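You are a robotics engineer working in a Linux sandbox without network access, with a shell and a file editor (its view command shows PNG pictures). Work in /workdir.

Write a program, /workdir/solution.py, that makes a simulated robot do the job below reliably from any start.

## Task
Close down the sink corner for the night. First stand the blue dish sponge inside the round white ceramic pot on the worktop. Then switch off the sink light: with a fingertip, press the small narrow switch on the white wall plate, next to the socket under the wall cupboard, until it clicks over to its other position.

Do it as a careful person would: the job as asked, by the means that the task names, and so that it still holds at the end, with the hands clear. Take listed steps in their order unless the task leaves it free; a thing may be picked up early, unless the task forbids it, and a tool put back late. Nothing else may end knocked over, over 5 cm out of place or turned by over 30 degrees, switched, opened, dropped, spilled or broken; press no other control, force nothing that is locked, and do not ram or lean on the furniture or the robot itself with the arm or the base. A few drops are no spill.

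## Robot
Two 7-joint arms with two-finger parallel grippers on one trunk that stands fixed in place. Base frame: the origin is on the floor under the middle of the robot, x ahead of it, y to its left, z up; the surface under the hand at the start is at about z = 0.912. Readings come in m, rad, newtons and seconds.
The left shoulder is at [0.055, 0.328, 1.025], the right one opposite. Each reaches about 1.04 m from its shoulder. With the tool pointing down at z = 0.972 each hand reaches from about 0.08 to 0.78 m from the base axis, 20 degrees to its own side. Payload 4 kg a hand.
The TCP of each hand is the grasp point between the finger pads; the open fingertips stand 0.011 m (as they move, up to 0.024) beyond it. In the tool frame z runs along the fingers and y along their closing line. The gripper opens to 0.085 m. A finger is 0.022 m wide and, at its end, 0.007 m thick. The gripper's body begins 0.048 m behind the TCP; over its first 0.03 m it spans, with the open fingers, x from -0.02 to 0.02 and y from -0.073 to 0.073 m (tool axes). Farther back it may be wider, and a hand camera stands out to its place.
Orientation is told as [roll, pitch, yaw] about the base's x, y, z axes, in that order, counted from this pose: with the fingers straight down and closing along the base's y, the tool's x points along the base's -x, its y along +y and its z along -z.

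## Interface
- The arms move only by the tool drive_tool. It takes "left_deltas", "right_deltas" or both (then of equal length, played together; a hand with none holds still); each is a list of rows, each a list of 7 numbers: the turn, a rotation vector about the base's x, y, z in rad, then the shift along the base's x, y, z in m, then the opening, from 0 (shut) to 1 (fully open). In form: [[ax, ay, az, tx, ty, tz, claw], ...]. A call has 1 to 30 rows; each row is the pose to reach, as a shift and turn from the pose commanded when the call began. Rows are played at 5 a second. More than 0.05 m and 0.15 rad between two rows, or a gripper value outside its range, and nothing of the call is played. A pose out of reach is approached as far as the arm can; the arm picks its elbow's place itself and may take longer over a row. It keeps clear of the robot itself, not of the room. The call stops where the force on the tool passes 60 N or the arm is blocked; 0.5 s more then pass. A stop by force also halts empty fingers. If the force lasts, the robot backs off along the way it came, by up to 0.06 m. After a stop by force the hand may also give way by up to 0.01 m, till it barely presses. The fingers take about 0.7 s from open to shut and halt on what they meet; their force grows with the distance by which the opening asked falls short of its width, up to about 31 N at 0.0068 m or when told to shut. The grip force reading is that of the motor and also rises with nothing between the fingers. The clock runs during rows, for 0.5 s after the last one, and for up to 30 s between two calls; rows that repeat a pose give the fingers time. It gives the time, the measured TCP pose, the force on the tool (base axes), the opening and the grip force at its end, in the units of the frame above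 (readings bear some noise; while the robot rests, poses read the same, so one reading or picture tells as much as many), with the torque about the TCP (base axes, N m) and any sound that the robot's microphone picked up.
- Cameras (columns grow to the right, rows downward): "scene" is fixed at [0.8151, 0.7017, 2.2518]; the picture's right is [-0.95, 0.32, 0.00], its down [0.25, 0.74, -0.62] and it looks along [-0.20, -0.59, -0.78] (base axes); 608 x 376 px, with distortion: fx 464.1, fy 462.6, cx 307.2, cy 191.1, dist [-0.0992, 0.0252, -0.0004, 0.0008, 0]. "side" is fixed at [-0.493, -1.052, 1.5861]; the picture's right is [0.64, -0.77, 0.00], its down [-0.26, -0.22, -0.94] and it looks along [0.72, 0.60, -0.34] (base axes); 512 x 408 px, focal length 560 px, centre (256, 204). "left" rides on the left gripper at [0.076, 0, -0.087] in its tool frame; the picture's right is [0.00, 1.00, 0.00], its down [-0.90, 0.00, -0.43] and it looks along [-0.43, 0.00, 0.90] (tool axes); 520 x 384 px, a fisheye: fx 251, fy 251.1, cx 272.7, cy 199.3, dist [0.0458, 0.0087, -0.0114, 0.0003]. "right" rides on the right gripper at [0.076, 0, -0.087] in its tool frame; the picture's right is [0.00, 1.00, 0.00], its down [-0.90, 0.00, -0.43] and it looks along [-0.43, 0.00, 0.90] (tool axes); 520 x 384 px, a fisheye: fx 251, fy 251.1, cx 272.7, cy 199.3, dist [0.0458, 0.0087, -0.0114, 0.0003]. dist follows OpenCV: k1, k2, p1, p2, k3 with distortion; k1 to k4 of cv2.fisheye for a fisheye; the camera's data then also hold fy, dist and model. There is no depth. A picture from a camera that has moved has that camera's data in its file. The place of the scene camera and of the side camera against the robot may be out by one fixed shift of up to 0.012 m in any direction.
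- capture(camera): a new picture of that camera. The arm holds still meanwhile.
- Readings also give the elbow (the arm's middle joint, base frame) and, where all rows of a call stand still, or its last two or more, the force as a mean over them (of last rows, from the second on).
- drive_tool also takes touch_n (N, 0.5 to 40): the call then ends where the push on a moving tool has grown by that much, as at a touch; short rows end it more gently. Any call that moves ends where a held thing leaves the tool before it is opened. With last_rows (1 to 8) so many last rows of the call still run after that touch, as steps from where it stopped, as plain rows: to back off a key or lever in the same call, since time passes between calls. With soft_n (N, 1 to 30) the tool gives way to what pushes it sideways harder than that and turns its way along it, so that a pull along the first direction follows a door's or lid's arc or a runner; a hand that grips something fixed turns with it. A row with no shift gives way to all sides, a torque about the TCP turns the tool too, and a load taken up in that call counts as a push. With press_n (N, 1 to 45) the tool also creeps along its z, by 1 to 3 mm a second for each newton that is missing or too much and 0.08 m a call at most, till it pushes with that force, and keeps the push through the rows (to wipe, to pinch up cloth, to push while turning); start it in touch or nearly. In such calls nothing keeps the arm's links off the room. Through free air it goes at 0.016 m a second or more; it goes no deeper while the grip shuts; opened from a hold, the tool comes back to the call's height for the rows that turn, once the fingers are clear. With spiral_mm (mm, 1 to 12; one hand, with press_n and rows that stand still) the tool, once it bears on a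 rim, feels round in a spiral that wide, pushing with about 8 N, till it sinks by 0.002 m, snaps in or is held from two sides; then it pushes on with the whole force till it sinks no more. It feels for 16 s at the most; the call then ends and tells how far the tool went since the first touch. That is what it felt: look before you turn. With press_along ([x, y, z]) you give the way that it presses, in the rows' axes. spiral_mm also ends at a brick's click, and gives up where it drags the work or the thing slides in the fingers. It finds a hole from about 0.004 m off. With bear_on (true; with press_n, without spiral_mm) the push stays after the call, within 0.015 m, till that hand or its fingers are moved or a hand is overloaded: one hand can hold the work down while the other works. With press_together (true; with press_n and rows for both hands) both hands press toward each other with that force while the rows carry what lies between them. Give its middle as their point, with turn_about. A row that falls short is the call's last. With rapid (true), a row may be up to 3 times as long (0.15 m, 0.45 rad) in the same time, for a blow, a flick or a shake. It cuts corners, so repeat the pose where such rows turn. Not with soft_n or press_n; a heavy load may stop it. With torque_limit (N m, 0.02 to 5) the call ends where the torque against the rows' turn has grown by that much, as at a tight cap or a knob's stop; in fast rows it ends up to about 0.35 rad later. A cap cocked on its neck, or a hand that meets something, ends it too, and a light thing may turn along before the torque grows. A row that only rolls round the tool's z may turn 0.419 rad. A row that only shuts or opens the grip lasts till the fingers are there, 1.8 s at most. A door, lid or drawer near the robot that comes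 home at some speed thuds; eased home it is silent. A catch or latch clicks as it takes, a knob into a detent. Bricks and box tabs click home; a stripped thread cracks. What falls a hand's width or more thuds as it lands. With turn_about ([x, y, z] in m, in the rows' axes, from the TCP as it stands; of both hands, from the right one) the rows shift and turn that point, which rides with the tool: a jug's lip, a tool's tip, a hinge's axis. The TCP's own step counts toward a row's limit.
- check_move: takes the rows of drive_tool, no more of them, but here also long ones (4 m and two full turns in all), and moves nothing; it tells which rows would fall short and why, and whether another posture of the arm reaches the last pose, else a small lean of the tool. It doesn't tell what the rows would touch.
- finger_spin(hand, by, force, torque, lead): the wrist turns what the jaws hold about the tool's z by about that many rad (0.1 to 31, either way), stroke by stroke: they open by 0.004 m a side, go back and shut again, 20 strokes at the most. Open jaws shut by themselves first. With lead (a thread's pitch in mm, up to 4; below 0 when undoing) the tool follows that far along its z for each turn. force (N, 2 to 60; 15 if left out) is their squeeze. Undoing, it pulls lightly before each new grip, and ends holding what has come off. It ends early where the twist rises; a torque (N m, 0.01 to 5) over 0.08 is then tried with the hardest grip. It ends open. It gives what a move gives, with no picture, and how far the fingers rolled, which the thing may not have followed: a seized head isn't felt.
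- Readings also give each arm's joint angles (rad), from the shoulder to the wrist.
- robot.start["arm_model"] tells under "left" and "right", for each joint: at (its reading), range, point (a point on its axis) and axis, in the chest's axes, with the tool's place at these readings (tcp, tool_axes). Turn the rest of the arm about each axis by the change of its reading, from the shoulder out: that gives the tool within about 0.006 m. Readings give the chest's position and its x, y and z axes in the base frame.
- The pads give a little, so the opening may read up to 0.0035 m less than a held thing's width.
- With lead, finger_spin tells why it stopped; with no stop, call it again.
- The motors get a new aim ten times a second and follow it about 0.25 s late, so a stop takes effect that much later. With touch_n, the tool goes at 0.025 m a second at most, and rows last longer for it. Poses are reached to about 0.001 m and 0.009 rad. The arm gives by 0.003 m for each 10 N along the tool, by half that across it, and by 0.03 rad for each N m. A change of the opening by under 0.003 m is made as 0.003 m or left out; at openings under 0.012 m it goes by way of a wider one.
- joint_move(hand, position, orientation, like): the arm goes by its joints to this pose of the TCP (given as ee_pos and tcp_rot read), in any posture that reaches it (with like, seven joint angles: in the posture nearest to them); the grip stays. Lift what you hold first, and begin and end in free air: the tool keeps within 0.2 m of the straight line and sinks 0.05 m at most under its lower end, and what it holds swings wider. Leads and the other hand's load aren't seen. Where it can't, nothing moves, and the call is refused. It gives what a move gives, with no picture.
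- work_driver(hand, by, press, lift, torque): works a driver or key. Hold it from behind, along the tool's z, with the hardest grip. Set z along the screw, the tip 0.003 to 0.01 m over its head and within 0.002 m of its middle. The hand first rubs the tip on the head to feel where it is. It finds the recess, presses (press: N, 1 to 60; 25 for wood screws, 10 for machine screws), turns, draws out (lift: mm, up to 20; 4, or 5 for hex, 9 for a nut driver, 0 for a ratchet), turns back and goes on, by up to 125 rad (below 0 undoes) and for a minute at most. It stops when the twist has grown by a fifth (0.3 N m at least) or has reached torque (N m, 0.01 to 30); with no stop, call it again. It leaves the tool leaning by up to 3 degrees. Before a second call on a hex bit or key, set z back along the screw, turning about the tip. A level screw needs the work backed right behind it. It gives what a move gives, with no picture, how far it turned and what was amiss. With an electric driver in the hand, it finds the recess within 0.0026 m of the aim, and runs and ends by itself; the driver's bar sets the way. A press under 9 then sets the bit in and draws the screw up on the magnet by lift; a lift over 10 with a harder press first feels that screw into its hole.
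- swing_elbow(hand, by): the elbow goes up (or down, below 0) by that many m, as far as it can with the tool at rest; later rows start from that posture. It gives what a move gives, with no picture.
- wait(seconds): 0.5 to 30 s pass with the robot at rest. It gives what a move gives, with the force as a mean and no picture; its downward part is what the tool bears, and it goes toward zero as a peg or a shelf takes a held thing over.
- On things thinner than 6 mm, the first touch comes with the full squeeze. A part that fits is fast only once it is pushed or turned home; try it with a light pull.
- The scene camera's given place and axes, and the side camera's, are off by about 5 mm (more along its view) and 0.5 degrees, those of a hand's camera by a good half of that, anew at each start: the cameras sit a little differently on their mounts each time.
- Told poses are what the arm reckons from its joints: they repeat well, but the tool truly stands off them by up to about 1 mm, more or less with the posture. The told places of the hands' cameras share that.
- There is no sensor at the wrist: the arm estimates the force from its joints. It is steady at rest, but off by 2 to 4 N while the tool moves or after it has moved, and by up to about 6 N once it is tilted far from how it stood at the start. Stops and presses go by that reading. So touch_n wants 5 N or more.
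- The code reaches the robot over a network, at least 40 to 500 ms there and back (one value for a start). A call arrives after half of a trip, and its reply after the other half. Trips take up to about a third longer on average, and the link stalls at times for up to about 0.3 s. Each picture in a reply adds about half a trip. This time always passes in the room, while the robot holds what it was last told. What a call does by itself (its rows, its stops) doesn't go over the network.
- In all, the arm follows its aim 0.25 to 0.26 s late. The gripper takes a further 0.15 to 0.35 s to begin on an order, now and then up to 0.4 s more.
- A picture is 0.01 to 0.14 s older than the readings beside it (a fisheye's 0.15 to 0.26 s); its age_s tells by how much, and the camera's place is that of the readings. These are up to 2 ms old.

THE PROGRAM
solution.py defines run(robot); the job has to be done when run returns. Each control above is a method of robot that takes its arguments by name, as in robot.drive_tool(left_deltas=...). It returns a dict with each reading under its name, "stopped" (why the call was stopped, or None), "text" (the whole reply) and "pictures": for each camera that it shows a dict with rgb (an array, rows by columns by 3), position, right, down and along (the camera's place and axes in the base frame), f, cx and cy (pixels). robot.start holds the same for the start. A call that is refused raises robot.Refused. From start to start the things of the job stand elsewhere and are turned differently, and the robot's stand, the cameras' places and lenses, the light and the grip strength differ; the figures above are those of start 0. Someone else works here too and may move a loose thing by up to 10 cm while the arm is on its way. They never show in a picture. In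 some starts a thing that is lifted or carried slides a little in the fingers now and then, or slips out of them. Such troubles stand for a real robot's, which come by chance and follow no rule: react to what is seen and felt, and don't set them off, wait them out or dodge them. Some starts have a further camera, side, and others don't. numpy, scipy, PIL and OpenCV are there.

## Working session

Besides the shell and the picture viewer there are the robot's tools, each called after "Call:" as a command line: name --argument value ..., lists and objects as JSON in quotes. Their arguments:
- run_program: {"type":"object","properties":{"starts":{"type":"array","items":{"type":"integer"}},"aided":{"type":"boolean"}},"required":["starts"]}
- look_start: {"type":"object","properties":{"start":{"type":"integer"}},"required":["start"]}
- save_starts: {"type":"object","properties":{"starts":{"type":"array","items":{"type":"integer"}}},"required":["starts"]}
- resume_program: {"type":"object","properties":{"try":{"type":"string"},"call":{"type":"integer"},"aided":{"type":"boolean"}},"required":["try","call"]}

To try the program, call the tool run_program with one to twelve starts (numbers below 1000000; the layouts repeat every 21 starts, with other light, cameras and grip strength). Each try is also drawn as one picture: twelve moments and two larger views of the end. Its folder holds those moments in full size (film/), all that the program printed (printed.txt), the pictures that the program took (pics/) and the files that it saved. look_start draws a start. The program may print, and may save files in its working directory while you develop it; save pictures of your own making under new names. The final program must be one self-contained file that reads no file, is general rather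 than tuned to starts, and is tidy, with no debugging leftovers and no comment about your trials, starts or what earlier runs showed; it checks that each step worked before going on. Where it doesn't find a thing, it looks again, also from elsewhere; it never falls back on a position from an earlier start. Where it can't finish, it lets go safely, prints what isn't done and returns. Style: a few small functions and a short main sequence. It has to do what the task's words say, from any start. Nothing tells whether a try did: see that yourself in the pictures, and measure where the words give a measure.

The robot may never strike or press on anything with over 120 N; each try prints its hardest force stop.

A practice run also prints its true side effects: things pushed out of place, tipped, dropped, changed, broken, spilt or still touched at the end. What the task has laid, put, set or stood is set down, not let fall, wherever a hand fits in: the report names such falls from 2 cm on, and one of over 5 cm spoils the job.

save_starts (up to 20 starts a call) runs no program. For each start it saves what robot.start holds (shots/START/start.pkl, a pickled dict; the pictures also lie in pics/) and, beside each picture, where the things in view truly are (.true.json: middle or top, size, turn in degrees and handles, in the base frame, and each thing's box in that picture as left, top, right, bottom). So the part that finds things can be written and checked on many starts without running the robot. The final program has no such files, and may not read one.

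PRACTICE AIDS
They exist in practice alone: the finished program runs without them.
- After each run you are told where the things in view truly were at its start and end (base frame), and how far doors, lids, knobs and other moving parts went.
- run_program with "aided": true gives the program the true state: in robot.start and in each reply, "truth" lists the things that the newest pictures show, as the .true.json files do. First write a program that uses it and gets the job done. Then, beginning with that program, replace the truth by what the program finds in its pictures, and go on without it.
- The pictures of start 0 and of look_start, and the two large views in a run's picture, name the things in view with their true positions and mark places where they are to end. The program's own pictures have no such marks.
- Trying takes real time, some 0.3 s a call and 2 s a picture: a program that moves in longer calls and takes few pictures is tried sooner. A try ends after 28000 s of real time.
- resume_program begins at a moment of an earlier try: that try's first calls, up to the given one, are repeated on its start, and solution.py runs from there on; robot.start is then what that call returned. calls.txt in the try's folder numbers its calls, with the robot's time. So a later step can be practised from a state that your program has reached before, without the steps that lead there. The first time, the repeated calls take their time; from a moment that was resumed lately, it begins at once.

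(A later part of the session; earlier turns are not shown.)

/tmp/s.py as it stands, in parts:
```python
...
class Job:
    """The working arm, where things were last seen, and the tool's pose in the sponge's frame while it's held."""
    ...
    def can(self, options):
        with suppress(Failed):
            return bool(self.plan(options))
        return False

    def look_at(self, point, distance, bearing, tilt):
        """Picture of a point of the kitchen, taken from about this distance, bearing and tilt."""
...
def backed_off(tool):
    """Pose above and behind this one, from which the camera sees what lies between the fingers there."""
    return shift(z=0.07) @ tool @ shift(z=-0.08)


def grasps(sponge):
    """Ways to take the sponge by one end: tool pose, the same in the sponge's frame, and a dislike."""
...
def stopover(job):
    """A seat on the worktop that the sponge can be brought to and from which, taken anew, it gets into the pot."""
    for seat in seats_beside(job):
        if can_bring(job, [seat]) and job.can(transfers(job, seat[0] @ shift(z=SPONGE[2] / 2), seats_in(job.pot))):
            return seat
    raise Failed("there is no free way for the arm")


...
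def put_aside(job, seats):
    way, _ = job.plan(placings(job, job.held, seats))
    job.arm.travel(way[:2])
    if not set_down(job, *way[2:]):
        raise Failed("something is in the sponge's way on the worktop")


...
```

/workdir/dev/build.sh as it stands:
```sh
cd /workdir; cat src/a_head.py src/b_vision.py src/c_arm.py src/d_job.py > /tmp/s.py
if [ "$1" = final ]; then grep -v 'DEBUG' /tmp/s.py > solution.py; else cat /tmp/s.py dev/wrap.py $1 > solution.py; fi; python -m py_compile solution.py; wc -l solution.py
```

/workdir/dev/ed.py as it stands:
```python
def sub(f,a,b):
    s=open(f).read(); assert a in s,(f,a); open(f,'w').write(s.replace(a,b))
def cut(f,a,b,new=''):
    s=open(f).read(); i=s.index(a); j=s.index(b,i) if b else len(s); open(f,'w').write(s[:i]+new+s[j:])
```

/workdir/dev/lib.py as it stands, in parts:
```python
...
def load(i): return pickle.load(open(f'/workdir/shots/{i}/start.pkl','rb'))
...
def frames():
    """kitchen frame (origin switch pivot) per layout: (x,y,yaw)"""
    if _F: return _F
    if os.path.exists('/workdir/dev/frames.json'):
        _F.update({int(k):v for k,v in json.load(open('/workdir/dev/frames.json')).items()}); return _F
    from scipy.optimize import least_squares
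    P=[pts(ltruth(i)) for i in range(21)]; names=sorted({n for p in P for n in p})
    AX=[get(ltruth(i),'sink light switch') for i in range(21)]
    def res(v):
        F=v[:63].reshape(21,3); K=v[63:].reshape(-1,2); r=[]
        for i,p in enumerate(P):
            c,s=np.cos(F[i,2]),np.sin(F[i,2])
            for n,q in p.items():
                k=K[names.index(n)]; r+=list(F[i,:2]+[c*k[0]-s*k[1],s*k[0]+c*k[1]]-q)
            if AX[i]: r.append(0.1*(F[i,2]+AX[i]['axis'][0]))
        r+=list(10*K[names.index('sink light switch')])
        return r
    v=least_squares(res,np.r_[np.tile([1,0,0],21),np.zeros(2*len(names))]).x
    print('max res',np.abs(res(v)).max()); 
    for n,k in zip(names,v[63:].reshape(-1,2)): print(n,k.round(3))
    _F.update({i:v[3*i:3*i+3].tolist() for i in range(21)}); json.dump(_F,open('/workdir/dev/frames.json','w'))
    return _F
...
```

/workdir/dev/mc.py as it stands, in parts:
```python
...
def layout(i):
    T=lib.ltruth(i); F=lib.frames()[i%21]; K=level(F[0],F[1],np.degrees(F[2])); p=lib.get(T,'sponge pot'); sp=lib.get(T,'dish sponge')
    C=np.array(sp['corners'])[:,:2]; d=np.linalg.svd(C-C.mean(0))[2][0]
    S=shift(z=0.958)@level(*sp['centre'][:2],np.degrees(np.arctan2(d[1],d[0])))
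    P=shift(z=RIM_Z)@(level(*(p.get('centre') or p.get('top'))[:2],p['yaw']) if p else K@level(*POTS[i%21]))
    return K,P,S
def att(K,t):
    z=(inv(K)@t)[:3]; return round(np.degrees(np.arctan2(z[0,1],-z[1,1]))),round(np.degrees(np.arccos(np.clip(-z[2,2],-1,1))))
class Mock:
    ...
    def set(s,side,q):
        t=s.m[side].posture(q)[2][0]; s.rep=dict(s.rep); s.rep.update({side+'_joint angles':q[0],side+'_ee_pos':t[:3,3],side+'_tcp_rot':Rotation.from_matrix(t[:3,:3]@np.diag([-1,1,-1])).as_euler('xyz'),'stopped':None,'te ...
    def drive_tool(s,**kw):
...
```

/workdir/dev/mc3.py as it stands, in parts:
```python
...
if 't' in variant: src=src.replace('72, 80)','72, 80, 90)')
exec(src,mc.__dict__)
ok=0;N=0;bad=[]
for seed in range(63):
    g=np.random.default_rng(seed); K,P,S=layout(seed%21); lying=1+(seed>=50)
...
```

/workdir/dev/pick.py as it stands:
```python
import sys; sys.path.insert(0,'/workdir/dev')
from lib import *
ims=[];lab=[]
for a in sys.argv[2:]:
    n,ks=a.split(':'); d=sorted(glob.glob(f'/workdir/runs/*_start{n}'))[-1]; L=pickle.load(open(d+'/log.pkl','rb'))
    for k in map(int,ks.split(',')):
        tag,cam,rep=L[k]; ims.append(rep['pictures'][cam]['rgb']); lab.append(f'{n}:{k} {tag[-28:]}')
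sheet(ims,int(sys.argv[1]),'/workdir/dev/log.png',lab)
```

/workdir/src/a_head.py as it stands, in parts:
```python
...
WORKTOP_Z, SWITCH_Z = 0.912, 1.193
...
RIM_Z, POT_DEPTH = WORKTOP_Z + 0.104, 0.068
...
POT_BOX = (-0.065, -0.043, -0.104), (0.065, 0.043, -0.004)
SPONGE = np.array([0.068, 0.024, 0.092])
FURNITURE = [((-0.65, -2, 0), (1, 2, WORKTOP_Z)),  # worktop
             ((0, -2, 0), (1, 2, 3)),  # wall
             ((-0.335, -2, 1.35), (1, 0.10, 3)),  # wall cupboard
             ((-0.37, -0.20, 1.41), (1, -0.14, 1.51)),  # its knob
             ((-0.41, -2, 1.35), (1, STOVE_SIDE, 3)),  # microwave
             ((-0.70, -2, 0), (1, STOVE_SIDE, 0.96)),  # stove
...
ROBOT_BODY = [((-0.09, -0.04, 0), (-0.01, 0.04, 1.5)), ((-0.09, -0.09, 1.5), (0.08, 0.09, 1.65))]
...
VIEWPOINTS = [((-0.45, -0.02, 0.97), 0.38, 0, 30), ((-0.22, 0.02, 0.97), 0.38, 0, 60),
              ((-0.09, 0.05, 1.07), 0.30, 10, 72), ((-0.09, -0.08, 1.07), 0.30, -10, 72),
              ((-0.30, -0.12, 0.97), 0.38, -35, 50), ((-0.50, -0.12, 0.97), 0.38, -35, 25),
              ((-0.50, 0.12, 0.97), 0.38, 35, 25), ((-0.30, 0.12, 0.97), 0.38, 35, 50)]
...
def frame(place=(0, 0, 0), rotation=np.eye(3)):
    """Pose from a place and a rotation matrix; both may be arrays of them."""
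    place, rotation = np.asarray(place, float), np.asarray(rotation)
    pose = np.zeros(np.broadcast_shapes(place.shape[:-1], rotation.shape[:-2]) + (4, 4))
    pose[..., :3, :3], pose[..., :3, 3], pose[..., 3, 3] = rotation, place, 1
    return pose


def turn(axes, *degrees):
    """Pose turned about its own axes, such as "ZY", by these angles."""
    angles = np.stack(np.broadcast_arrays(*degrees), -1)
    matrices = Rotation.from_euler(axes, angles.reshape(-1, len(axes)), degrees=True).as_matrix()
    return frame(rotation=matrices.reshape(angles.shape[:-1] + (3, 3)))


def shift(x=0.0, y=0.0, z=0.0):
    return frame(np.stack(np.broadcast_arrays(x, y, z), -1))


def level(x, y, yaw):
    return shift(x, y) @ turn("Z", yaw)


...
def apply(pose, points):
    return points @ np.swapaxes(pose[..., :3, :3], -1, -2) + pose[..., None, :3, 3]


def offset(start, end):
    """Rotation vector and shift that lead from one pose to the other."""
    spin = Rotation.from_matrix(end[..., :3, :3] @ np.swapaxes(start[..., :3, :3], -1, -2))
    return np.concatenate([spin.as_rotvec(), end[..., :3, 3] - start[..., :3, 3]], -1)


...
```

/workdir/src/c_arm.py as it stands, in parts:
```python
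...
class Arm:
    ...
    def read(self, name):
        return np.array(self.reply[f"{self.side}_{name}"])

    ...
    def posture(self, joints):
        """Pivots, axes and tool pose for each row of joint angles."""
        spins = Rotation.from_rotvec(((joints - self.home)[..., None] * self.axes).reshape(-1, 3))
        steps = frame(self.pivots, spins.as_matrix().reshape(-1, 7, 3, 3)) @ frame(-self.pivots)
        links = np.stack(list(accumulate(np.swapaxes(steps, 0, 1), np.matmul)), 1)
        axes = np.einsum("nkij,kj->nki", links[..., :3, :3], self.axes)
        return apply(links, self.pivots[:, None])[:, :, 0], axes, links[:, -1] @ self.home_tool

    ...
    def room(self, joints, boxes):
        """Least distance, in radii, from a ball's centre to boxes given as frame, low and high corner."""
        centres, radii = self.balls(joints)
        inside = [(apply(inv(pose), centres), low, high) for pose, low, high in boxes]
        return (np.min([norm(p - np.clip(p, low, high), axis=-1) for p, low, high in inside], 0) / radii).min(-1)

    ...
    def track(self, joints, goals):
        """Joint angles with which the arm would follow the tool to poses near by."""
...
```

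```bash
cd /workdir/dev && cat > mc4.py <<'E'
import mc,sys
from mc import *
names=['body','head','top','wall','cupb','knob','micro','stove','panel','kettle','tap','pot']
for seed in (3,4,6,11,13,15,17,19,36,38,44,61):
    g=np.random.default_rng(seed); K,P,S=layout(seed%21); lying=1+(seed>=50)
    while 1:
        p=S[:3,3]+g.uniform()*(P-S)[:3,3]+g.normal(0,0.06,3); x,y,_=apply(inv(K),p)[0]
        if norm(p[:2]-P[:2,3])>0.11 and -0.62<x<-0.06 and -0.2<y<0.17: break
    rest=turn("XY",*[(0,0),(90,0),(0,90)][lying]); S=level(p[0],p[1],g.uniform(0,180))@shift(z=WORKTOP_Z+np.abs(rest[2,:3])@SPONGE/2)@rest
    r=Mock(seed%21,K,P,S); mc.find_kitchen=lambda v:K; job=mc.Job(r); job.look_at(*VIEWPOINTS[0]); job.pot,job.sponge=P,S; a=job.arm
    boxes=[(np.eye(4),*b) for b in ROBOT_BODY]+[(K,*b) for b in FURNITURE]+[(P,*POT_BOX)]
    print(seed,round(x,2),round(y,2),'pot',(inv(K)@P)[:2,3].round(2),end=' ')
    for tool,held,_ in grasps(S):
        route=[backed_off(tool),tool,shift(z=0.19)@tool]; n=[job.can([(route[:k],0,None)]) for k in(1,2,3)]; why=''
        if not all(n):
            k=n.index(False); q=a.read('joint angles')[None]
            for left in range(20,0,-1):
                t=a.posture(q)[2]; ch=offset(t,route[k][None])/left; q=a.track(q,frame(t[:,:3,3]+ch[:,3:],Rotation.from_rotvec(ch[:,:3]).as_matrix()@t[:,:3,:3]))
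            why=','.join(nm for nm,b in zip(names,boxes) if a.room(q,[b])[0]<1.1)+('MISS' if norm(offset(a.posture(q)[2][0],route[k]))>0.004 else '')
        print(f'{att(K,tool)}{sum(n)}{why}'.replace(' ',''),end=' ')
    print()
E
python mc4.py
```

```text
3 -0.22 0.03 pot [-0.4  0.1] (-17,35)0top,stoveMISS (-17,27)0top,stoveMISS (-17,18)0top,potMISS (-17,10)0topMISS (163,35)1pot (163,27)1potMISS (163,18)0cupbMISS (163,10)0cupbMISS 
4 -0.37 -0.0 pot [-0.24  0.01] (72,35)1pot (72,27)1pot (72,18)0cupb (72,10)0cupb (-108,35)0micro (-108,27)0micro (-108,18)2knob (-108,10)0knob 
6 -0.26 -0.13 pot [-0.28  0.07] (31,35)0top,wallMISS (31,27)0wallMISS (31,18)0cupbMISS (31,10)0cupb (-149,35)1stove (-149,27)0micro (-149,18)0knob,micro (-149,10)0cupb,knob,micro 
11 -0.35 0.0 pot [-0.28 -0.1 ] (-57,35)0stove,kettle,potMISS (-57,27)0stove,kettle,potMISS (-57,18)0potMISS (-57,10)0cupbMISS (123,35)0topMISS (123,27)0topMISS (123,18)0topMISS (123,10)0MISS 
13 -0.32 0.02 pot [-0.09 -0.04] (-78,35)0topMISS (-78,27)0topMISS (-78,18)0topMISS (-78,10)0cupbMISS (102,35)0topMISS (102,27)0topMISS (102,18)0topMISS (102,10)0topMISS 
15 -0.41 -0.05 pot [-0.55 -0.06] (4,35)0topMISS (4,27)0top,stove,kettle,potMISS (4,18)0topMISS (4,10)0MISS (-176,35)1pot (-176,27)1pot (-176,18)1pot (-176,10)1pot 
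17 -0.4 -0.11 pot [-0.41  0.07] (-87,35)0top,stove,kettleMISS (-87,27)0top,stove,kettleMISS (-87,18)0kettleMISS (-87,10)0top,stoveMISS (93,35)1pot (93,27)1pot (93,18)1pot (93,10)1pot 
19 -0.42 -0.02 pot [-0.47  0.12] (-34,35)0top,stove,kettleMISS (-34,27)0MISS (-34,18)0topMISS (-34,10)0cupbMISS (146,35)1pot (146,27)1pot (146,18)1pot (146,10)1pot 
36 -0.44 0.01 pot [-0.55 -0.06] (27,35)0topMISS (27,27)0MISS (27,18)0cupbMISS (27,10)0cupb (-153,35)1pot (-153,27)1pot (-153,18)1pot (-153,10)1pot 
38 -0.32 -0.02 pot [-0.41  0.07] (-65,35)0top,stove,kettleMISS (-65,27)0top,stoveMISS (-65,18)0top,potMISS (-65,10)0cupbMISS (115,35)1pot (115,27)1pot (115,18)0cupb (115,10)0cupb 
44 -0.42 -0.12 pot [-0.52  0.03] (-62,35)0top,stove,kettleMISS (-62,27)0top,stove,kettleMISS (-62,18)0cupb,knob,micro,kettleMISS (-62,10)0cupb,knob,micro,kettle (118,35)1pot (118,27)1pot (118,18)1pot (118,10)1pot 
61 -0.46 -0.09 pot [-0.47  0.12] (78,35)1pot (78,27)1pot (78,18)1pot (78,10)1pot (-102,35)0top,stoveMISS (-102,27)0stoveMISS (-102,18)0MISS (-102,10)2MISS 
```

```bash
cd /workdir/dev && python - <<'E'
from ed import *
sub('mc3.py',"exec(src,mc.__dict__)","""if 'f' in variant:
    src=src.replace('(0, 15, 30, 45,','(-45, -30, 0, 15, 30, 45,' if 'g' not in variant else '(-60, -45, -30, 0, 15, 30, 45,').replace("        over = shift(z=RIM_Z + 0.022","        if held[2,0]<-0.1 and seat[2,3]>WORKTOP_Z+0.01: continue\\n        over = shift(z=RIM_Z + 0.022")
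exec(src,mc.__dict__)""")
E
export OMP_NUM_THREADS=1 OPENBLAS_NUM_THREADS=1; (python mc3.py f) > m1.txt & (python mc3.py fg) > m2.txt; wait; cat m1.txt m2.txt
```

```text
f 45 63 [(3, -0.22, 0.03, 0.19), (6, -0.26, -0.13, 0.2), (11, -0.35, 0.0, 0.13), (13, -0.32, 0.02, 0.24), (14, -0.32, -0.19, 0.15), (15, -0.41, -0.05, 0.14), (17, -0.4, -0.11, 0.18), (19, -0.42, -0.02, 0.15), (23, -0.33, -0.19, 0.29), (30, -0.22, 0.01, 0.13), (36, -0.44, 0.01, 0.13), (37, -0.33, -0.15, 0.13), (38, -0.32, -0.02, 0.14), (44, -0.42, -0.12, 0.18), (47, -0.24, -0.09, 0.19), (52, -0.38, 0.04, 0.11), (55, -0.33, -0.06, 0.24), (61, -0.46, -0.09, 0.21)]
fg 45 63 [(3, -0.22, 0.03, 0.19), (6, -0.26, -0.13, 0.2), (11, -0.35, 0.0, 0.13), (13, -0.32, 0.02, 0.24), (14, -0.32, -0.19, 0.15), (15, -0.41, -0.05, 0.14), (17, -0.4, -0.11, 0.18), (19, -0.42, -0.02, 0.15), (23, -0.33, -0.19, 0.29), (30, -0.22, 0.01, 0.13), (36, -0.44, 0.01, 0.13), (37, -0.33, -0.15, 0.13), (38, -0.32, -0.02, 0.14), (44, -0.42, -0.12, 0.18), (47, -0.24, -0.09, 0.19), (52, -0.38, 0.04, 0.11), (55, -0.33, -0.06, 0.24), (61, -0.46, -0.09, 0.21)]
```

```bash
cd /workdir/dev && python - <<'E'
from ed import *
sub('mc3.py',"exec(src,mc.__dict__)","""if 'l' in variant:
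    src=src.replace('''    return [(seat, 0) for seat in seats if norm(seat[:2, 3] - job.pot[:2, 3]) > 0.15]''','''    seats+=[job.kitchen @ level(x, y, yaw) @ frame((0,0,job.sponge[2,3]),job.sponge[:3,:3])@shift(z=-0.046) for x, y, yaw in product((-0.43, -0.54), (0, -0.12, 0.12), range(0,360,60))]
    return [(seat, 0) for seat in seats if norm(seat[:2, 3] - job.pot[:2, 3]) > 0.15]''')
exec(src,mc.__dict__)""")
sub('mc3.py',"for seed in range(63):","for seed in (3,4,6,11,13,14,15,17,19,23,30,36,37,38,44,47,52,55,61):")
E
export OMP_NUM_THREADS=1 OPENBLAS_NUM_THREADS=1; (time python mc3.py fl) > m1.txt 2>&1 & (python mc3.py fgl) > m2.txt; wait; cat m1.txt m2.txt
```

```text
fl 2 19 [(3, -0.22, 0.03, 0.19), (6, -0.26, -0.13, 0.2), (11, -0.35, 0.0, 0.13), (13, -0.32, 0.02, 0.24), (14, -0.32, -0.19, 0.15), (15, -0.41, -0.05, 0.14), (17, -0.4, -0.11, 0.18), (19, -0.42, -0.02, 0.15), (23, -0.33, -0.19, 0.29), (30, -0.22, 0.01, 0.13), (36, -0.44, 0.01, 0.13), (37, -0.33, -0.15, 0.13), (38, -0.32, -0.02, 0.14), (44, -0.42, -0.12, 0.18), (47, -0.24, -0.09, 0.19), (52, -0.38, 0.04, 0.11), (55, -0.33, -0.06, 0.24)]

real	1m58.626s
user	1m58.115s
sys	0m0.196s
fgl 2 19 [(3, -0.22, 0.03, 0.19), (6, -0.26, -0.13, 0.2), (11, -0.35, 0.0, 0.13), (13, -0.32, 0.02, 0.24), (14, -0.32, -0.19, 0.15), (15, -0.41, -0.05, 0.14), (17, -0.4, -0.11, 0.18), (19, -0.42, -0.02, 0.15), (23, -0.33, -0.19, 0.29), (30, -0.22, 0.01, 0.13), (36, -0.44, 0.01, 0.13), (37, -0.33, -0.15, 0.13), (38, -0.32, -0.02, 0.14), (44, -0.42, -0.12, 0.18), (47, -0.24, -0.09, 0.19), (52, -0.38, 0.04, 0.11), (55, -0.33, -0.06, 0.24)]
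```

```bash
cd /workdir/dev && sed -i 's/seat\[2,3\]>WORKTOP_Z+0.01/seat[2,3]>WORKTOP_Z+0.035/' mc3.py
export OMP_NUM_THREADS=1 OPENBLAS_NUM_THREADS=1; (time python mc3.py fl) > m1.txt 2>&1 & (python mc3.py fgl) > m2.txt; wait; cat m1.txt m2.txt
```

```text
fl 2 19 [(3, -0.22, 0.03, 0.19), (6, -0.26, -0.13, 0.2), (11, -0.35, 0.0, 0.13), (13, -0.32, 0.02, 0.24), (14, -0.32, -0.19, 0.15), (15, -0.41, -0.05, 0.14), (17, -0.4, -0.11, 0.18), (19, -0.42, -0.02, 0.15), (23, -0.33, -0.19, 0.29), (30, -0.22, 0.01, 0.13), (36, -0.44, 0.01, 0.13), (37, -0.33, -0.15, 0.13), (38, -0.32, -0.02, 0.14), (44, -0.42, -0.12, 0.18), (47, -0.24, -0.09, 0.19), (52, -0.38, 0.04, 0.11), (55, -0.33, -0.06, 0.24)]

real	2m9.122s
user	2m8.478s
sys	0m0.136s
fgl 2 19 [(3, -0.22, 0.03, 0.19), (6, -0.26, -0.13, 0.2), (11, -0.35, 0.0, 0.13), (13, -0.32, 0.02, 0.24), (14, -0.32, -0.19, 0.15), (15, -0.41, -0.05, 0.14), (17, -0.4, -0.11, 0.18), (19, -0.42, -0.02, 0.15), (23, -0.33, -0.19, 0.29), (30, -0.22, 0.01, 0.13), (36, -0.44, 0.01, 0.13), (37, -0.33, -0.15, 0.13), (38, -0.32, -0.02, 0.14), (44, -0.42, -0.12, 0.18), (47, -0.24, -0.09, 0.19), (52, -0.38, 0.04, 0.11), (55, -0.33, -0.06, 0.24)]
```

```bash
cd /workdir/dev && python - <<'E'
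s=open('mc4.py').read().replace("names=[","exec(open('/workdir/src/d_job.py').read().replace('(0, 15, 30, 45, 55, 63, 72, 80)','(-75,-60,-45,-30)'),mc.__dict__); grasps=mc.grasps\nnames=[",1)
exec(s)
E
```

```text
3 -0.22 0.03 pot [-0.4  0.1] (163,15)0top,stove,kettleMISS (163,30)0tapMISS (163,45)0top,tapMISS (163,60)0top,tapMISS (-17,15)0cupb (-17,30)1pot (-17,45)1pot (-17,60)1pot 
4 -0.37 -0.0 pot [-0.24  0.01] (-108,15)0cupb (-108,30)1pot (-108,45)1pot (-108,60)1pot (72,15)0knob (72,30)0micro (72,45)2microMISS (72,60)3 
6 -0.26 -0.13 pot [-0.28  0.07] (-149,15)0cupbMISS (-149,30)0top,wall,potMISS (-149,45)0top,stove,kettleMISS (-149,60)0top,wall,potMISS (31,15)0cupb,knob,micro (31,30)0micro (31,45)1stove (31,60)1stove 
11 -0.35 0.0 pot [-0.28 -0.1 ] (123,15)0cupbMISS (123,30)0MISS (123,45)0kettle,potMISS (123,60)0top,stove,kettle,potMISS (-57,15)0topMISS (-57,30)0topMISS (-57,45)0top,stoveMISS (-57,60)0top,stove,kettleMISS 
13 -0.32 0.02 pot [-0.09 -0.04] (102,15)0MISS (102,30)0top,stove,kettleMISS (102,45)0top,stoveMISS (102,60)0kettleMISS (-78,15)0topMISS (-78,30)0topMISS (-78,45)0topMISS (-78,60)0top,stoveMISS 
15 -0.41 -0.05 pot [-0.55 -0.06] (-176,15)0MISS (-176,30)0topMISS (-176,45)0topMISS (-176,60)0kettleMISS (4,15)1pot (4,30)1pot (4,45)1pot (4,60)1pot 
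17 -0.4 -0.11 pot [-0.41  0.07] (93,15)0top,stove,kettleMISS (93,30)0top,stove,kettleMISS (93,45)0top,potMISS (93,60)0kettleMISS (-87,15)3 (-87,30)1pot (-87,45)1pot (-87,60)1pot 
19 -0.42 -0.02 pot [-0.47  0.12] (146,15)0cupbMISS (146,30)0topMISS (146,45)0MISS (146,60)0MISS (-34,15)1pot (-34,30)1pot (-34,45)1pot (-34,60)1pot 
36 -0.44 0.01 pot [-0.55 -0.06] (-153,15)0cupb (-153,30)0topMISS (-153,45)0topMISS (-153,60)0top,stove,potMISS (27,15)1pot (27,30)1pot (27,45)1pot (27,60)1pot 
38 -0.32 -0.02 pot [-0.41  0.07] (115,15)0top,stoveMISS (115,30)0top,potMISS (115,45)0top,stove,kettleMISS (115,60)0top,stoveMISS (-65,15)0cupb (-65,30)1pot (-65,45)1pot (-65,60)1pot 
44 -0.42 -0.12 pot [-0.52  0.03] (118,15)0cupb,knob,microMISS (118,30)0top,stove,kettleMISS (118,45)0top,stove,potMISS (118,60)0top,stove,kettleMISS (-62,15)1pot (-62,30)1pot (-62,45)1pot (-62,60)1pot 
61 -0.46 -0.09 pot [-0.47  0.12] (-102,15)3 (-102,30)1pot (-102,45)1pot (-102,60)1pot (78,15)0MISS (78,30)0top,stoveMISS (78,45)0top,stoveMISS (78,60)0topMISS 
```

```bash
cd /workdir && python - <<'E'
import json
F=json.load(open('dev/frames.json'))
open('dev/fault_misc.py','w').write('''

# ---- fault injection by layout
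FR=%s
MODES={1:'sponge_moved kitchen',2:'pot_moved_early',3:'pot_moved_late switch',6:'rim',11:'stopover',13:'giveup',9:'rim',16:'sponge_moved pot_moved_late',20:'kitchen stopover'}
ST={'m':[]}
def _once(m):
    if m in ST['m']: ST['m'].remove(m); print('INJECT',m); return True
_fk=find_kitchen
def find_kitchen(v):
    k=_fk(v)
    if 'n' not in ST:
        ST['n']=min(FR,key=lambda n:norm(k[:2,3]-FR[n][:2])+0.3*abs(k[1,0]-np.sin(FR[n][2]))); ST['m']=MODES.get(ST['n'],'').split()
        if _once('kitchen'): return None
    return k
_pu=pick_up
def pick_up(job,seats):
    if _once('sponge_moved'): job.sponge=shift(0.05,0.08)@job.sponge@turn('Z',25)
    if _once('pot_moved_early'): job.pot=shift(0.08,0.05)@job.pot@turn('Z',25)
    _pu(job,seats)
    if _once('pot_moved_late'): job.pot=shift(-0.03,-0.09)@job.pot@turn('Z',-25)
    if _once('giveup'): globals()['find_pot']=lambda *a:None
_sd=set_down
def set_down(job,*p):
    if _once('rim'): p=[frame(job.pot[:3,:3]@(0.02,0.025,0))@x for x in p]
    return _sd(job,*p)
_ms=move_sponge
def move_sponge(job):
    if _once('stopover'):
        pick_up(job,[stopover(job)]); return put_aside(job,[stopover(job)])
    _ms(job)
_pl=push_lever
def push_lever(job,plate,c):
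    return _pl(job,plate@shift(y=0.02) if _once('switch') else plate,c)
''' % {int(k):[round(x,3) for x in v] for k,v in F.items() if int(k) not in (17,19,5,18)})
E
bash dev/build.sh dev/fault_misc.py
```

```text
819 solution.py
```

Call:
run_program --starts '[106,107,108,111,114,116,76,62]' --aided true

```text
start 106: the program ran to its end; ended at 115 s after 58 calls; force stops 0; side effects: none; picture: runs/014_start106/film.png
truly, at the start (base frame, m): dish sponge middle [0.387, 0.079, 0.958]; sink light switch middle [0.967, 0.129, 1.197], turned to 25.0 degrees (shut -25.0, open 25.0); burner grate middle [0.478, -0.26, 0.931], turned -90.0 degrees; rear left burner knob middle [0.319, -0.33, 0.832], turned to 0.0 degrees (shut 0.0, open 160.0); front left burner knob middle [0.32, -0.235, 0.832], turned to 0.0 degrees (shut 0.0, open 160.0); oven knob middle [0.318, -0.469, 0.832], turned to 0.0 degrees (shut 0.0, open 270.0); kettle lid middle [0.75, -0.297, 1.083], turned -82.0 degrees; stove kettle middle [0.748, -0.282, 1.058], turned -82.0 degrees; right tip-out tray middle [0.369, 0.503, 0.774], turned to -0.0 degrees (shut 0.0, open 42.0); burner grate middle [0.474, -0.68, 0.931], turned -90.0 degrees; rear right burner knob middle [0.317, -0.608, 0.832], turned to 0.0 degrees (shut 0.0, open 160.0); burner grate middle [0.748, -0.282, 0.931], turned -90.0 degrees
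truly, at the end (base frame, m): dish sponge middle [0.653, 0.005, 0.994]; sink light switch middle [0.967, 0.129, 1.188], turned to -25.0 degrees (shut -25.0, open 25.0); sponge pot middle [0.65, 0.008, 0.964], turned 52.0 degrees; rear right burner knob middle [0.317, -0.608, 0.832], turned to 0.0 degrees (shut 0.0, open 160.0); front right burner knob middle [0.316, -0.703, 0.832], turned to 0.0 degrees (shut 0.0, open 160.0); oven knob middle [0.318, -0.469, 0.832], turned to 0.0 degrees (shut 0.0, open 270.0); burner grate middle [0.474, -0.68, 0.931], turned -90.0 degrees; kettle lid middle [0.75, -0.297, 1.083], turned -82.0 degrees; stove kettle middle [0.748, -0.282, 1.058], turned -82.0 degrees
truly, parts that move: sink light switch turns from -25 (shut) to 25 (open) degrees: 25 at the start, -25 to 25 on the way, -25 at the end; rear left burner knob turns from 0 (shut) to 160 (open) degrees: 0 at the start, 0 to 0 on the way, 0 at the end; front left burner knob turns from 0 (shut) to 160 (open) degrees: 0 at the start, 0 to 0 on the way, 0 at the end; oven knob turns from 0 (shut) to 270 (open) degrees: 0 at the start, 0 to 0 on the way, 0 at the end; right tip-out tray turns from 0 (shut) to 42 (open) degrees: -0 at the start, -0 to -0 on the way, -0 at the end; rear right burner knob turns from 0 (shut) to 160 (open) degrees: 0 at the start, 0 to 0 on the way, 0 at the end; front right burner knob turns from 0 (shut) to 160 (open) degrees: 0 at the start, 0 to 0 on the way, 0 at the end; top kitchen drawer slides from 0 (shut) to 360 (open) mm: 0 at the start, 0 to 0 on the way, 0 at the end
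INJECT kitchen
INJECT sponge_moved
Done: the sponge stands in the pot and the switch has clicked over.

start 107: the program ran to its end; ended at 101 s after 42 calls; force stops 0; side effects: none; picture: runs/014_start107/film.png
truly, at the start (base frame, m): dish sponge middle [0.455, -0.642, 0.958]; sponge pot top [0.348, -0.451, 0.948], turned 115.0 degrees; sink light switch middle [0.859, -0.468, 1.197], turned to 25.0 degrees (shut -25.0, open 25.0); sponge pot middle [0.348, -0.451, 0.964], turned 115.0 degrees; faucet spout middle [0.636, 0.234, 1.171], turned to 0.0 degrees (shut -10.0, open 85.0); left tip-out tray middle [0.237, 0.366, 0.774], turned to -0.0 degrees (shut 0.0, open 42.0); dish soap pump middle [0.757, 0.365, 1.17], slid to -0.0 (shut 0.0, open 0.016); paper towel roll middle [0.444, 0.726, 1.051], turned -89.0 degrees; dish soap bottle middle [0.767, 0.365, 1.03], turned -89.0 degrees; top kitchen drawer middle [0.435, -0.524, 0.764], slid to 0.0 (shut 0.0, open 0.36); right tip-out tray middle [0.249, -0.114, 0.774], turned to -0.0 degrees (shut 0.0, open 42.0)
truly, at the end (base frame, m): dish sponge middle [0.35, -0.451, 0.994]; sink light switch middle [0.859, -0.468, 1.188], turned to -25.0 degrees (shut -25.0, open 25.0); faucet spout middle [0.636, 0.234, 1.171], turned to 0.0 degrees (shut -10.0, open 85.0); left tip-out tray middle [0.237, 0.366, 0.774], turned to -0.0 degrees (shut 0.0, open 42.0); dish soap pump middle [0.757, 0.365, 1.17], slid to -0.0 (shut 0.0, open 0.016); paper towel roll middle [0.444, 0.726, 1.051], turned -89.0 degrees; dish soap bottle middle [0.767, 0.365, 1.03], turned -89.0 degrees; sponge pot middle [0.348, -0.451, 0.964], turned 115.0 degrees; kettle lid middle [0.655, -0.901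, 1.083], turned -81.0 degrees; stove kettle middle [0.653, -0.886, 1.058], turned -81.0 degrees
truly, parts that move: sink light switch turns from -25 (shut) to 25 (open) degrees: 25 at the start, -25 to 25 on the way, -25 at the end; faucet spout turns from -10 (shut) to 85 (open) degrees: 0 at the start, 0 to 0 on the way, 0 at the end; left tip-out tray turns from 0 (shut) to 42 (open) degrees: -0 at the start, -0 to -0 on the way, -0 at the end; dish soap pump slides from 0 (shut) to 16 (open) mm: -0 at the start, -0 to -0 on the way, -0 at the end; top kitchen drawer slides from 0 (shut) to 360 (open) mm: 0 at the start, 0 to 0 on the way, 0 at the end; right tip-out tray turns from 0 (shut) to 42 (open) degrees: -0 at the start, -0 to -0 on the way, -0 at the end; second kitchen drawer slides from 0 (shut) to 360 (open) mm: 0 at the start, 0 to 0 on the way, 0 at the end
INJECT pot_moved_early
Done: the sponge stands in the pot and the switch has clicked over.

start 108: the program ran to its end; ended at 107 s after 59 calls; force stops 0; side effects: none; picture: runs/014_start108/film.png
truly, at the start (base frame, m): dish sponge middle [0.474, -0.668, 0.958]; sink light switch middle [0.936, -0.467, 1.197], turned to 25.0 degrees (shut -25.0, open 25.0); paper towel roll middle [0.38, 0.645, 1.051], turned -85.0 degrees; faucet spout middle [0.671, 0.22, 1.171], turned to 0.0 degrees (shut -10.0, open 85.0); left tip-out tray middle [0.265, 0.327, 0.774], turned to -0.0 degrees (shut 0.0, open 42.0); front left burner knob middle [0.326, -0.89, 0.832], turned to 0.0 degrees (shut 0.0, open 160.0); dish soap pump middle [0.784, 0.358, 1.17], slid to -0.0 (shut 0.0, open 0.016); dish soap bottle middle [0.794, 0.359, 1.03], turned -85.0 degrees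; burner grate middle [0.486, -0.901, 0.931], turned -85.0 degrees
truly, at the end (base frame, m): dish sponge middle [0.54, -0.401, 0.994]; sink light switch middle [0.936, -0.467, 1.188], turned to -25.0 degrees (shut -25.0, open 25.0); paper towel roll middle [0.38, 0.645, 1.051], turned -85.0 degrees; faucet spout middle [0.671, 0.22, 1.171], turned to 0.0 degrees (shut -10.0, open 85.0); sponge pot middle [0.539, -0.403, 0.964], turned 15.0 degrees; left tip-out tray middle [0.265, 0.327, 0.774], turned to -0.0 degrees (shut 0.0, open 42.0); dish soap pump middle [0.784, 0.358, 1.17], slid to -0.0 (shut 0.0, open 0.016); dish soap bottle middle [0.794, 0.359, 1.03], turned -85.0 degrees; kettle lid middle [0.76, -0.912, 1.083], turned -77.0 degrees
truly, parts that move: sink light switch turns from -25 (shut) to 25 (open) degrees: 25 at the start, -25 to 25 on the way, -25 at the end; faucet spout turns from -10 (shut) to 85 (open) degrees: 0 at the start, 0 to 0 on the way, 0 at the end; left tip-out tray turns from 0 (shut) to 42 (open) degrees: -0 at the start, -0 to -0 on the way, -0 at the end; front left burner knob turns from 0 (shut) to 160 (open) degrees: 0 at the start, 0 to 0 on the way, 0 at the end; dish soap pump slides from 0 (shut) to 16 (open) mm: -0 at the start, -0 to -0 on the way, -0 at the end; right tip-out tray turns from 0 (shut) to 42 (open) degrees: -0 at the start, -0 to -0 on the way, -0 at the end; top kitchen drawer slides from 0 (shut) to 360 (open) mm: 0 at the start, 0 to 0 on the way, 0 at the end
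INJECT pot_moved_late
INJECT switch
Done: the sponge stands in the pot and the switch has clicked over.

start 111: the program ran to its end; ended at 153 s after 69 calls; force stops 0; side effects: none; picture: runs/014_start111/film.png
truly, at the start (base frame, m): dish sponge middle [0.361, -0.388, 0.958]; sponge pot top [0.537, -0.283, 0.948], turned -146.0 degrees; sink light switch middle [0.811, -0.356, 1.197], turned to 25.0 degrees (shut -25.0, open 25.0); faucet spout middle [0.601, 0.351, 1.171], turned to 0.0 degrees (shut -10.0, open 85.0); sponge pot middle [0.537, -0.283, 0.964], turned -146.0 degrees; dish soap pump middle [0.725, 0.479, 1.17], slid to -0.0 (shut 0.0, open 0.016); faucet lever middle [0.722, 0.21, 0.996], turned to 0.0 degrees (shut 0.0, open 50.0); dish soap bottle middle [0.735, 0.479, 1.03], turned -90.0 degrees
truly, at the end (base frame, m): dish sponge middle [0.535, -0.284, 0.994]; sponge pot top [0.537, -0.283, 0.948], turned -146.0 degrees; sink light switch middle [0.811, -0.356, 1.188], turned to -25.0 degrees (shut -25.0, open 25.0); sponge pot middle [0.537, -0.283, 0.964], turned -146.0 degrees; paper towel roll middle [0.367, 0.798, 1.051], turned -90.0 degrees; kettle lid middle [0.599, -0.784, 1.083], turned -82.0 degrees; stove kettle middle [0.597, -0.77, 1.058], turned -82.0 degrees
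truly, parts that move: sink light switch turns from -25 (shut) to 25 (open) degrees: 25 at the start, -25 to 25 on the way, -25 at the end; faucet spout turns from -10 (shut) to 85 (open) degrees: 0 at the start, 0 to 0 on the way, 0 at the end; dish soap pump slides from 0 (shut) to 16 (open) mm: -0 at the start, -0 to -0 on the way, -0 at the end; faucet lever turns from 0 (shut) to 50 (open) degrees: 0 at the start, 0 to 0 on the way, 0 at the end
INJECT rim
Done: the sponge stands in the pot and the switch has clicked over.

start 114: the program ran to its end; ended at 153 s after 67 calls; force stops 0; side effects: none; picture: runs/014_start114/film.png
truly, at the start (base frame, m): dish sponge middle [0.585, 0.069, 0.958]; sink light switch middle [1.037, 0.015, 1.197], turned to 25.0 degrees (shut -25.0, open 25.0); burner grate middle [0.554, -0.382, 0.931], turned -90.0 degrees; front left burner knob middle [0.395, -0.359, 0.832], turned to 0.0 degrees (shut 0.0, open 160.0); rear left burner knob middle [0.396, -0.454, 0.832], turned to 0.0 degrees (shut 0.0, open 160.0); right tip-out tray middle [0.433, 0.38, 0.774], turned to -0.0 degrees (shut 0.0, open 42.0); oven knob middle [0.397, -0.593, 0.832], turned to 0.0 degrees (shut 0.0, open 270.0)
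truly, at the end (base frame, m): dish sponge middle [0.709, 0.085, 0.994]; sink light switch middle [1.037, 0.015, 1.188], turned to -25.0 degrees (shut -25.0, open 25.0); sponge pot middle [0.706, 0.085, 0.964], turned -83.0 degrees; oven knob middle [0.397, -0.593, 0.832], turned to 0.0 degrees (shut 0.0, open 270.0); rear right burner knob middle [0.398, -0.732, 0.832], turned to 0.0 degrees (shut 0.0, open 160.0)
truly, parts that move: sink light switch turns from -25 (shut) to 25 (open) degrees: 25 at the start, -25 to 25 on the way, -25 at the end; front left burner knob turns from 0 (shut) to 160 (open) degrees: 0 at the start, 0 to 0 on the way, 0 at the end; rear left burner knob turns from 0 (shut) to 160 (open) degrees: 0 at the start, 0 to 0 on the way, 0 at the end; right tip-out tray turns from 0 (shut) to 42 (open) degrees: -0 at the start, -0 to -0 on the way, -0 at the end; oven knob turns from 0 (shut) to 270 (open) degrees: 0 at the start, 0 to 0 on the way, 0 at the end; rear right burner knob turns from 0 (shut) to 160 (open) degrees: 0 at the start, 0 to 0 on the way, 0 at the end; top kitchen drawer slides from 0 (shut) to 360 (open) mm: 0 at the start, 0 to 0 on the way, 0 at the end; second kitchen drawer slides from 0 (shut) to 360 (open) mm: 0 at the start, 0 to 0 on the way, 0 at the end
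INJECT rim
Done: the sponge stands in the pot and the switch has clicked over.

start 116: the program ran to its end; ended at 130 s after 60 calls; force stops 0; side effects: none; picture: runs/014_start116/film.png
truly, at the start (base frame, m): dish sponge middle [0.536, -0.066, 0.958]; sink light switch middle [0.976, -0.038, 1.197], turned to 25.0 degrees (shut -25.0, open 25.0); burner grate middle [0.451, -0.377, 0.931], turned -96.0 degrees; kettle lid middle [0.717, -0.44, 1.083], turned -88.0 degrees; stove kettle middle [0.717, -0.426, 1.058], turned -88.0 degrees; burner grate middle [0.717, -0.426, 0.931], turned -96.0 degrees; sponge pot middle [0.695, -0.113, 0.964], turned 162.0 degrees; front left burner knob middle [0.296, -0.336, 0.832], turned to 0.0 degrees (shut 0.0, open 160.0); right tip-out tray middle [0.418, 0.393, 0.774], turned to -0.0 degrees (shut 0.0, open 42.0); rear left burner knob middle [0.285, -0.43, 0.832], turned to 0.0 degrees (shut 0.0, open 160.0); oven knob middle [0.271, -0.569, 0.832], turned to 0.0 degrees (shut 0.0, open 270.0)
truly, at the end (base frame, m): dish sponge middle [0.698, -0.112, 0.994]; sink light switch middle [0.976, -0.038, 1.188], turned to -25.0 degrees (shut -25.0, open 25.0); sponge pot middle [0.695, -0.113, 0.964], turned 162.0 degrees; kettle lid middle [0.717, -0.44, 1.083], turned -88.0 degrees; stove kettle middle [0.717, -0.426, 1.058], turned -88.0 degrees; burner grate middle [0.717, -0.426, 0.931], turned -96.0 degrees
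truly, parts that move: sink light switch turns from -25 (shut) to 25 (open) degrees: 25 at the start, -25 to 25 on the way, -25 at the end; front left burner knob turns from 0 (shut) to 160 (open) degrees: 0 at the start, 0 to 0 on the way, 0 at the end; right tip-out tray turns from 0 (shut) to 42 (open) degrees: -0 at the start, -0 to -0 on the way, -0 at the end; rear left burner knob turns from 0 (shut) to 160 (open) degrees: 0 at the start, 0 to 0 on the way, 0 at the end; oven knob turns from 0 (shut) to 270 (open) degrees: 0 at the start, 0 to 0 on the way, 0 at the end; rear right burner knob turns from 0 (shut) to 160 (open) degrees: 0 at the start, 0 to 0 on the way, 0 at the end; front right burner knob turns from 0 (shut) to 160 (open) degrees: 0 at the start, 0 to 0 on the way, 0 at the end; top kitchen drawer slides from 0 (shut) to 360 (open) mm: 0 at the start, 0 to 0 on the way, 0 at the end
INJECT stopover
Done: the sponge stands in the pot and the switch has clicked over.

start 76: the program ran to its end; ended at 109 s after 51 calls; force stops 0; side effects: none; picture: runs/014_start76/film.png
truly, at the start (base frame, m): dish sponge middle [0.585, -0.172, 0.958]; sink light switch middle [1.041, -0.079, 1.197], turned to 25.0 degrees (shut -25.0, open 25.0); burner grate middle [0.568, -0.488, 0.931], turned -88.0 degrees; front left burner knob middle [0.409, -0.469, 0.832], turned to 0.0 degrees (shut 0.0, open 160.0); right tip-out tray middle [0.428, 0.27, 0.774], turned to -0.0 degrees (shut 0.0, open 42.0); rear left burner knob middle [0.412, -0.564, 0.832], turned to 0.0 degrees (shut 0.0, open 160.0); stove kettle middle [0.839, -0.499, 1.058], turned -80.0 degrees; burner grate middle [0.839, -0.499, 0.931], turned -88.0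 degrees; top kitchen drawer middle [0.617, -0.138, 0.764], slid to 0.0 (shut 0.0, open 0.36)
truly, at the end (base frame, m): dish sponge middle [0.506, 0.028, 0.958]; sink light switch middle [1.041, -0.079, 1.197], turned to 25.0 degrees (shut -25.0, open 25.0); top kitchen drawer middle [0.617, -0.138, 0.764], slid to 0.0 (shut 0.0, open 0.36)
truly, parts that move: sink light switch turns from -25 (shut) to 25 (open) degrees: 25 at the start, 25 to 25 on the way, 25 at the end; front left burner knob turns from 0 (shut) to 160 (open) degrees: 0 at the start, 0 to 0 on the way, 0 at the end; right tip-out tray turns from 0 (shut) to 42 (open) degrees: -0 at the start, -0 to -0 on the way, -0 at the end; rear left burner knob turns from 0 (shut) to 160 (open) degrees: 0 at the start, 0 to 0 on the way, 0 at the end; top kitchen drawer slides from 0 (shut) to 360 (open) mm: 0 at the start, 0 to 0 on the way, 0 at the end; oven knob turns from 0 (shut) to 270 (open) degrees: 0 at the start, 0 to 0 on the way, 0 at the end; second kitchen drawer slides from 0 (shut) to 360 (open) mm: 0 at the start, 0 to 0 on the way, 0 at the end
INJECT giveup
Looking again: the pot isn't seen.
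Not done: the sponge isn't in the pot and the light isn't switched off, because the pot isn't seen.

start 62: the program ran to its end; ended at 148 s after 70 calls; force stops 0; side effects: none; picture: runs/014_start62/film.png
truly, at the start (base frame, m): dish sponge middle [0.276, -0.526, 0.958]; sponge pot top [0.693, -0.451, 0.948], turned 81.0 degrees; sink light switch middle [0.798, -0.559, 1.197], turned to 25.0 degrees (shut -25.0, open 25.0); paper towel roll middle [0.438, 0.625, 1.051], turned -94.0 degrees; faucet spout middle [0.642, 0.161, 1.171], turned to 0.0 degrees (shut -10.0, open 85.0); left tip-out tray middle [0.257, 0.329, 0.774], turned to -0.0 degrees (shut 0.0, open 42.0); sponge pot middle [0.693, -0.451, 0.964], turned 81.0 degrees; dish soap pump middle [0.774, 0.28, 1.17], slid to -0.0 (shut 0.0, open 0.016); right tip-out tray middle [0.224, -0.149, 0.774], turned to -0.0 degrees (shut 0.0, open 42.0); dish soap bottle middle [0.785, 0.279, 1.03], turned -94.0 degrees; top kitchen drawer middle [0.371, -0.575, 0.764], slid to 0.0 (shut 0.0, open 0.36)
truly, at the end (base frame, m): dish sponge middle [0.696, -0.452, 0.994]; sink light switch middle [0.798, -0.559, 1.188], turned to -25.0 degrees (shut -25.0, open 25.0); paper towel roll middle [0.438, 0.625, 1.051], turned -94.0 degrees; sponge pot middle [0.693, -0.451, 0.964], turned 81.0 degrees; left tip-out tray middle [0.257, 0.329, 0.774], turned to -0.0 degrees (shut 0.0, open 42.0); faucet spout middle [0.642, 0.161, 1.171], turned to 0.0 degrees (shut -10.0, open 85.0); potted rosemary middle [0.351, 0.831, 1.015], turned -94.0 degrees; kettle lid middle [0.556, -0.97, 1.083], turned -86.0 degrees
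truly, parts that move: sink light switch turns from -25 (shut) to 25 (open) degrees: 25 at the start, -25 to 25 on the way, -25 at the end; faucet spout turns from -10 (shut) to 85 (open) degrees: 0 at the start, 0 to 0 on the way, 0 at the end; left tip-out tray turns from 0 (shut) to 42 (open) degrees: -0 at the start, -0 to -0 on the way, -0 at the end; dish soap pump slides from 0 (shut) to 16 (open) mm: -0 at the start, -0 to -0 on the way, -0 at the end; right tip-out tray turns from 0 (shut) to 42 (open) degrees: -0 at the start, -0 to -0 on the way, -0 at the end; top kitchen drawer slides from 0 (shut) to 360 (open) mm: 0 at the start, 0 to 0 on the way, 0 at the end
INJECT kitchen
INJECT stopover
Done: the sponge stands in the pot and the switch has clicked over.
```

```bash
cd /workdir && for n in 111 114; do grep -E "feel_to|pic.*set_down|INJECT" runs/014_start$n/trace.txt | cut -c1-130; done; python dev/pick.py 3 111:$(grep "pic.*set_down" runs/014_start111/trace.txt | sed 's/ *pic\([0-9]*\).*/\1/' | paste -sd,) 114:$(grep "pic.*set_down" runs/014_start114/trace.txt | sed 's/ *pic\([0-9]*\).*/\1/' | paste -sd,)
```

```text
  c16 48.5 pick_up/pick_up/feel_to [0.3612, -0.3886, 0.9919] (54, 45) F[0.0, -0.8, 0.1] g0.0852/0.0 q[ 1.1 -0.8  1.5  2.2 -0.   0.
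INJECT rim
  c24 59.5 put_in_pot/set_down/set_down/feel_to [0.5411, -0.2525, 1.0893] (32, 45) F[0.7, 0.4, 2.1] g0.0125/11.8 q[ 1.1  0.   1.3 
  c29 77.5 put_aside/set_down/set_down/feel_to [0.3955, -0.3625, 0.9914] (-90, 45) F[-1.2, 0.2, 0.4] g0.0125/11.7 q[ 0.6  0.4  0.1
  pic7 put_aside/set_down/set_down [0.395, -0.364, 0.958]
  c41 108.1 pick_up/pick_up/feel_to [0.3972, -0.3637, 0.9916] (-92, 45) F[-0.9, 2.1, -3.3] g0.0852/0.1 q[ 0.9  0.4  0.5  1.9  0.5 
  c50 125.7 put_in_pot/set_down/set_down/feel_to [0.5356, -0.283, 1.0278] (32, 45) F[0.8, 1.2, 1.3] g0.0125/11.9 q[ 2.  -1.2  1.1 
  pic14 put_in_pot/set_down/set_down [0.535, -0.284, 0.995]
  c16 49.8 pick_up/pick_up/feel_to [0.5842, 0.0708, 1.0018] (43, 30) F[-1.8, 1.4, 0.2] g0.0852/0.0 q[ 0.7  0.6 -0.1  1.2  0.6  1.3
INJECT rim
  c24 63.3 put_in_pot/set_down/set_down/feel_to [0.7331, 0.0693, 1.0848] (5, 30) F[-0.7, 0.9, 3.2] g0.0547/2.9 q[ 0.4  0.7 -0.2  0
  c28 77.5 put_aside/set_down/set_down/feel_to [0.6114, -0.1005, 1.0026] (0, 30) F[-1.6, 0.5, 3.1] g0.0547/2.1 q[ 0.7  0.7 -0.2  1
  pic7 put_aside/set_down/set_down [0.61, -0.102, 0.958]
  c37 98.8 pick_up/pick_up/feel_to [0.6068, -0.1016, 1.0019] (0, 30) F[0.7, 1.0, 1.2] g0.0847/0.0 q[ 0.7  0.7 -0.2  1.1  0.6  1.1 
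  c45 113.3 put_in_pot/set_down/set_down/feel_to [0.7065, 0.0863, 1.0388] (7, 30) F[0.0, 1.3, 3.1] g0.0545/2.3 q[ 0.4  0.6 -0.2  1
  pic13 put_in_pot/set_down/set_down [0.709, 0.085, 0.993]
```

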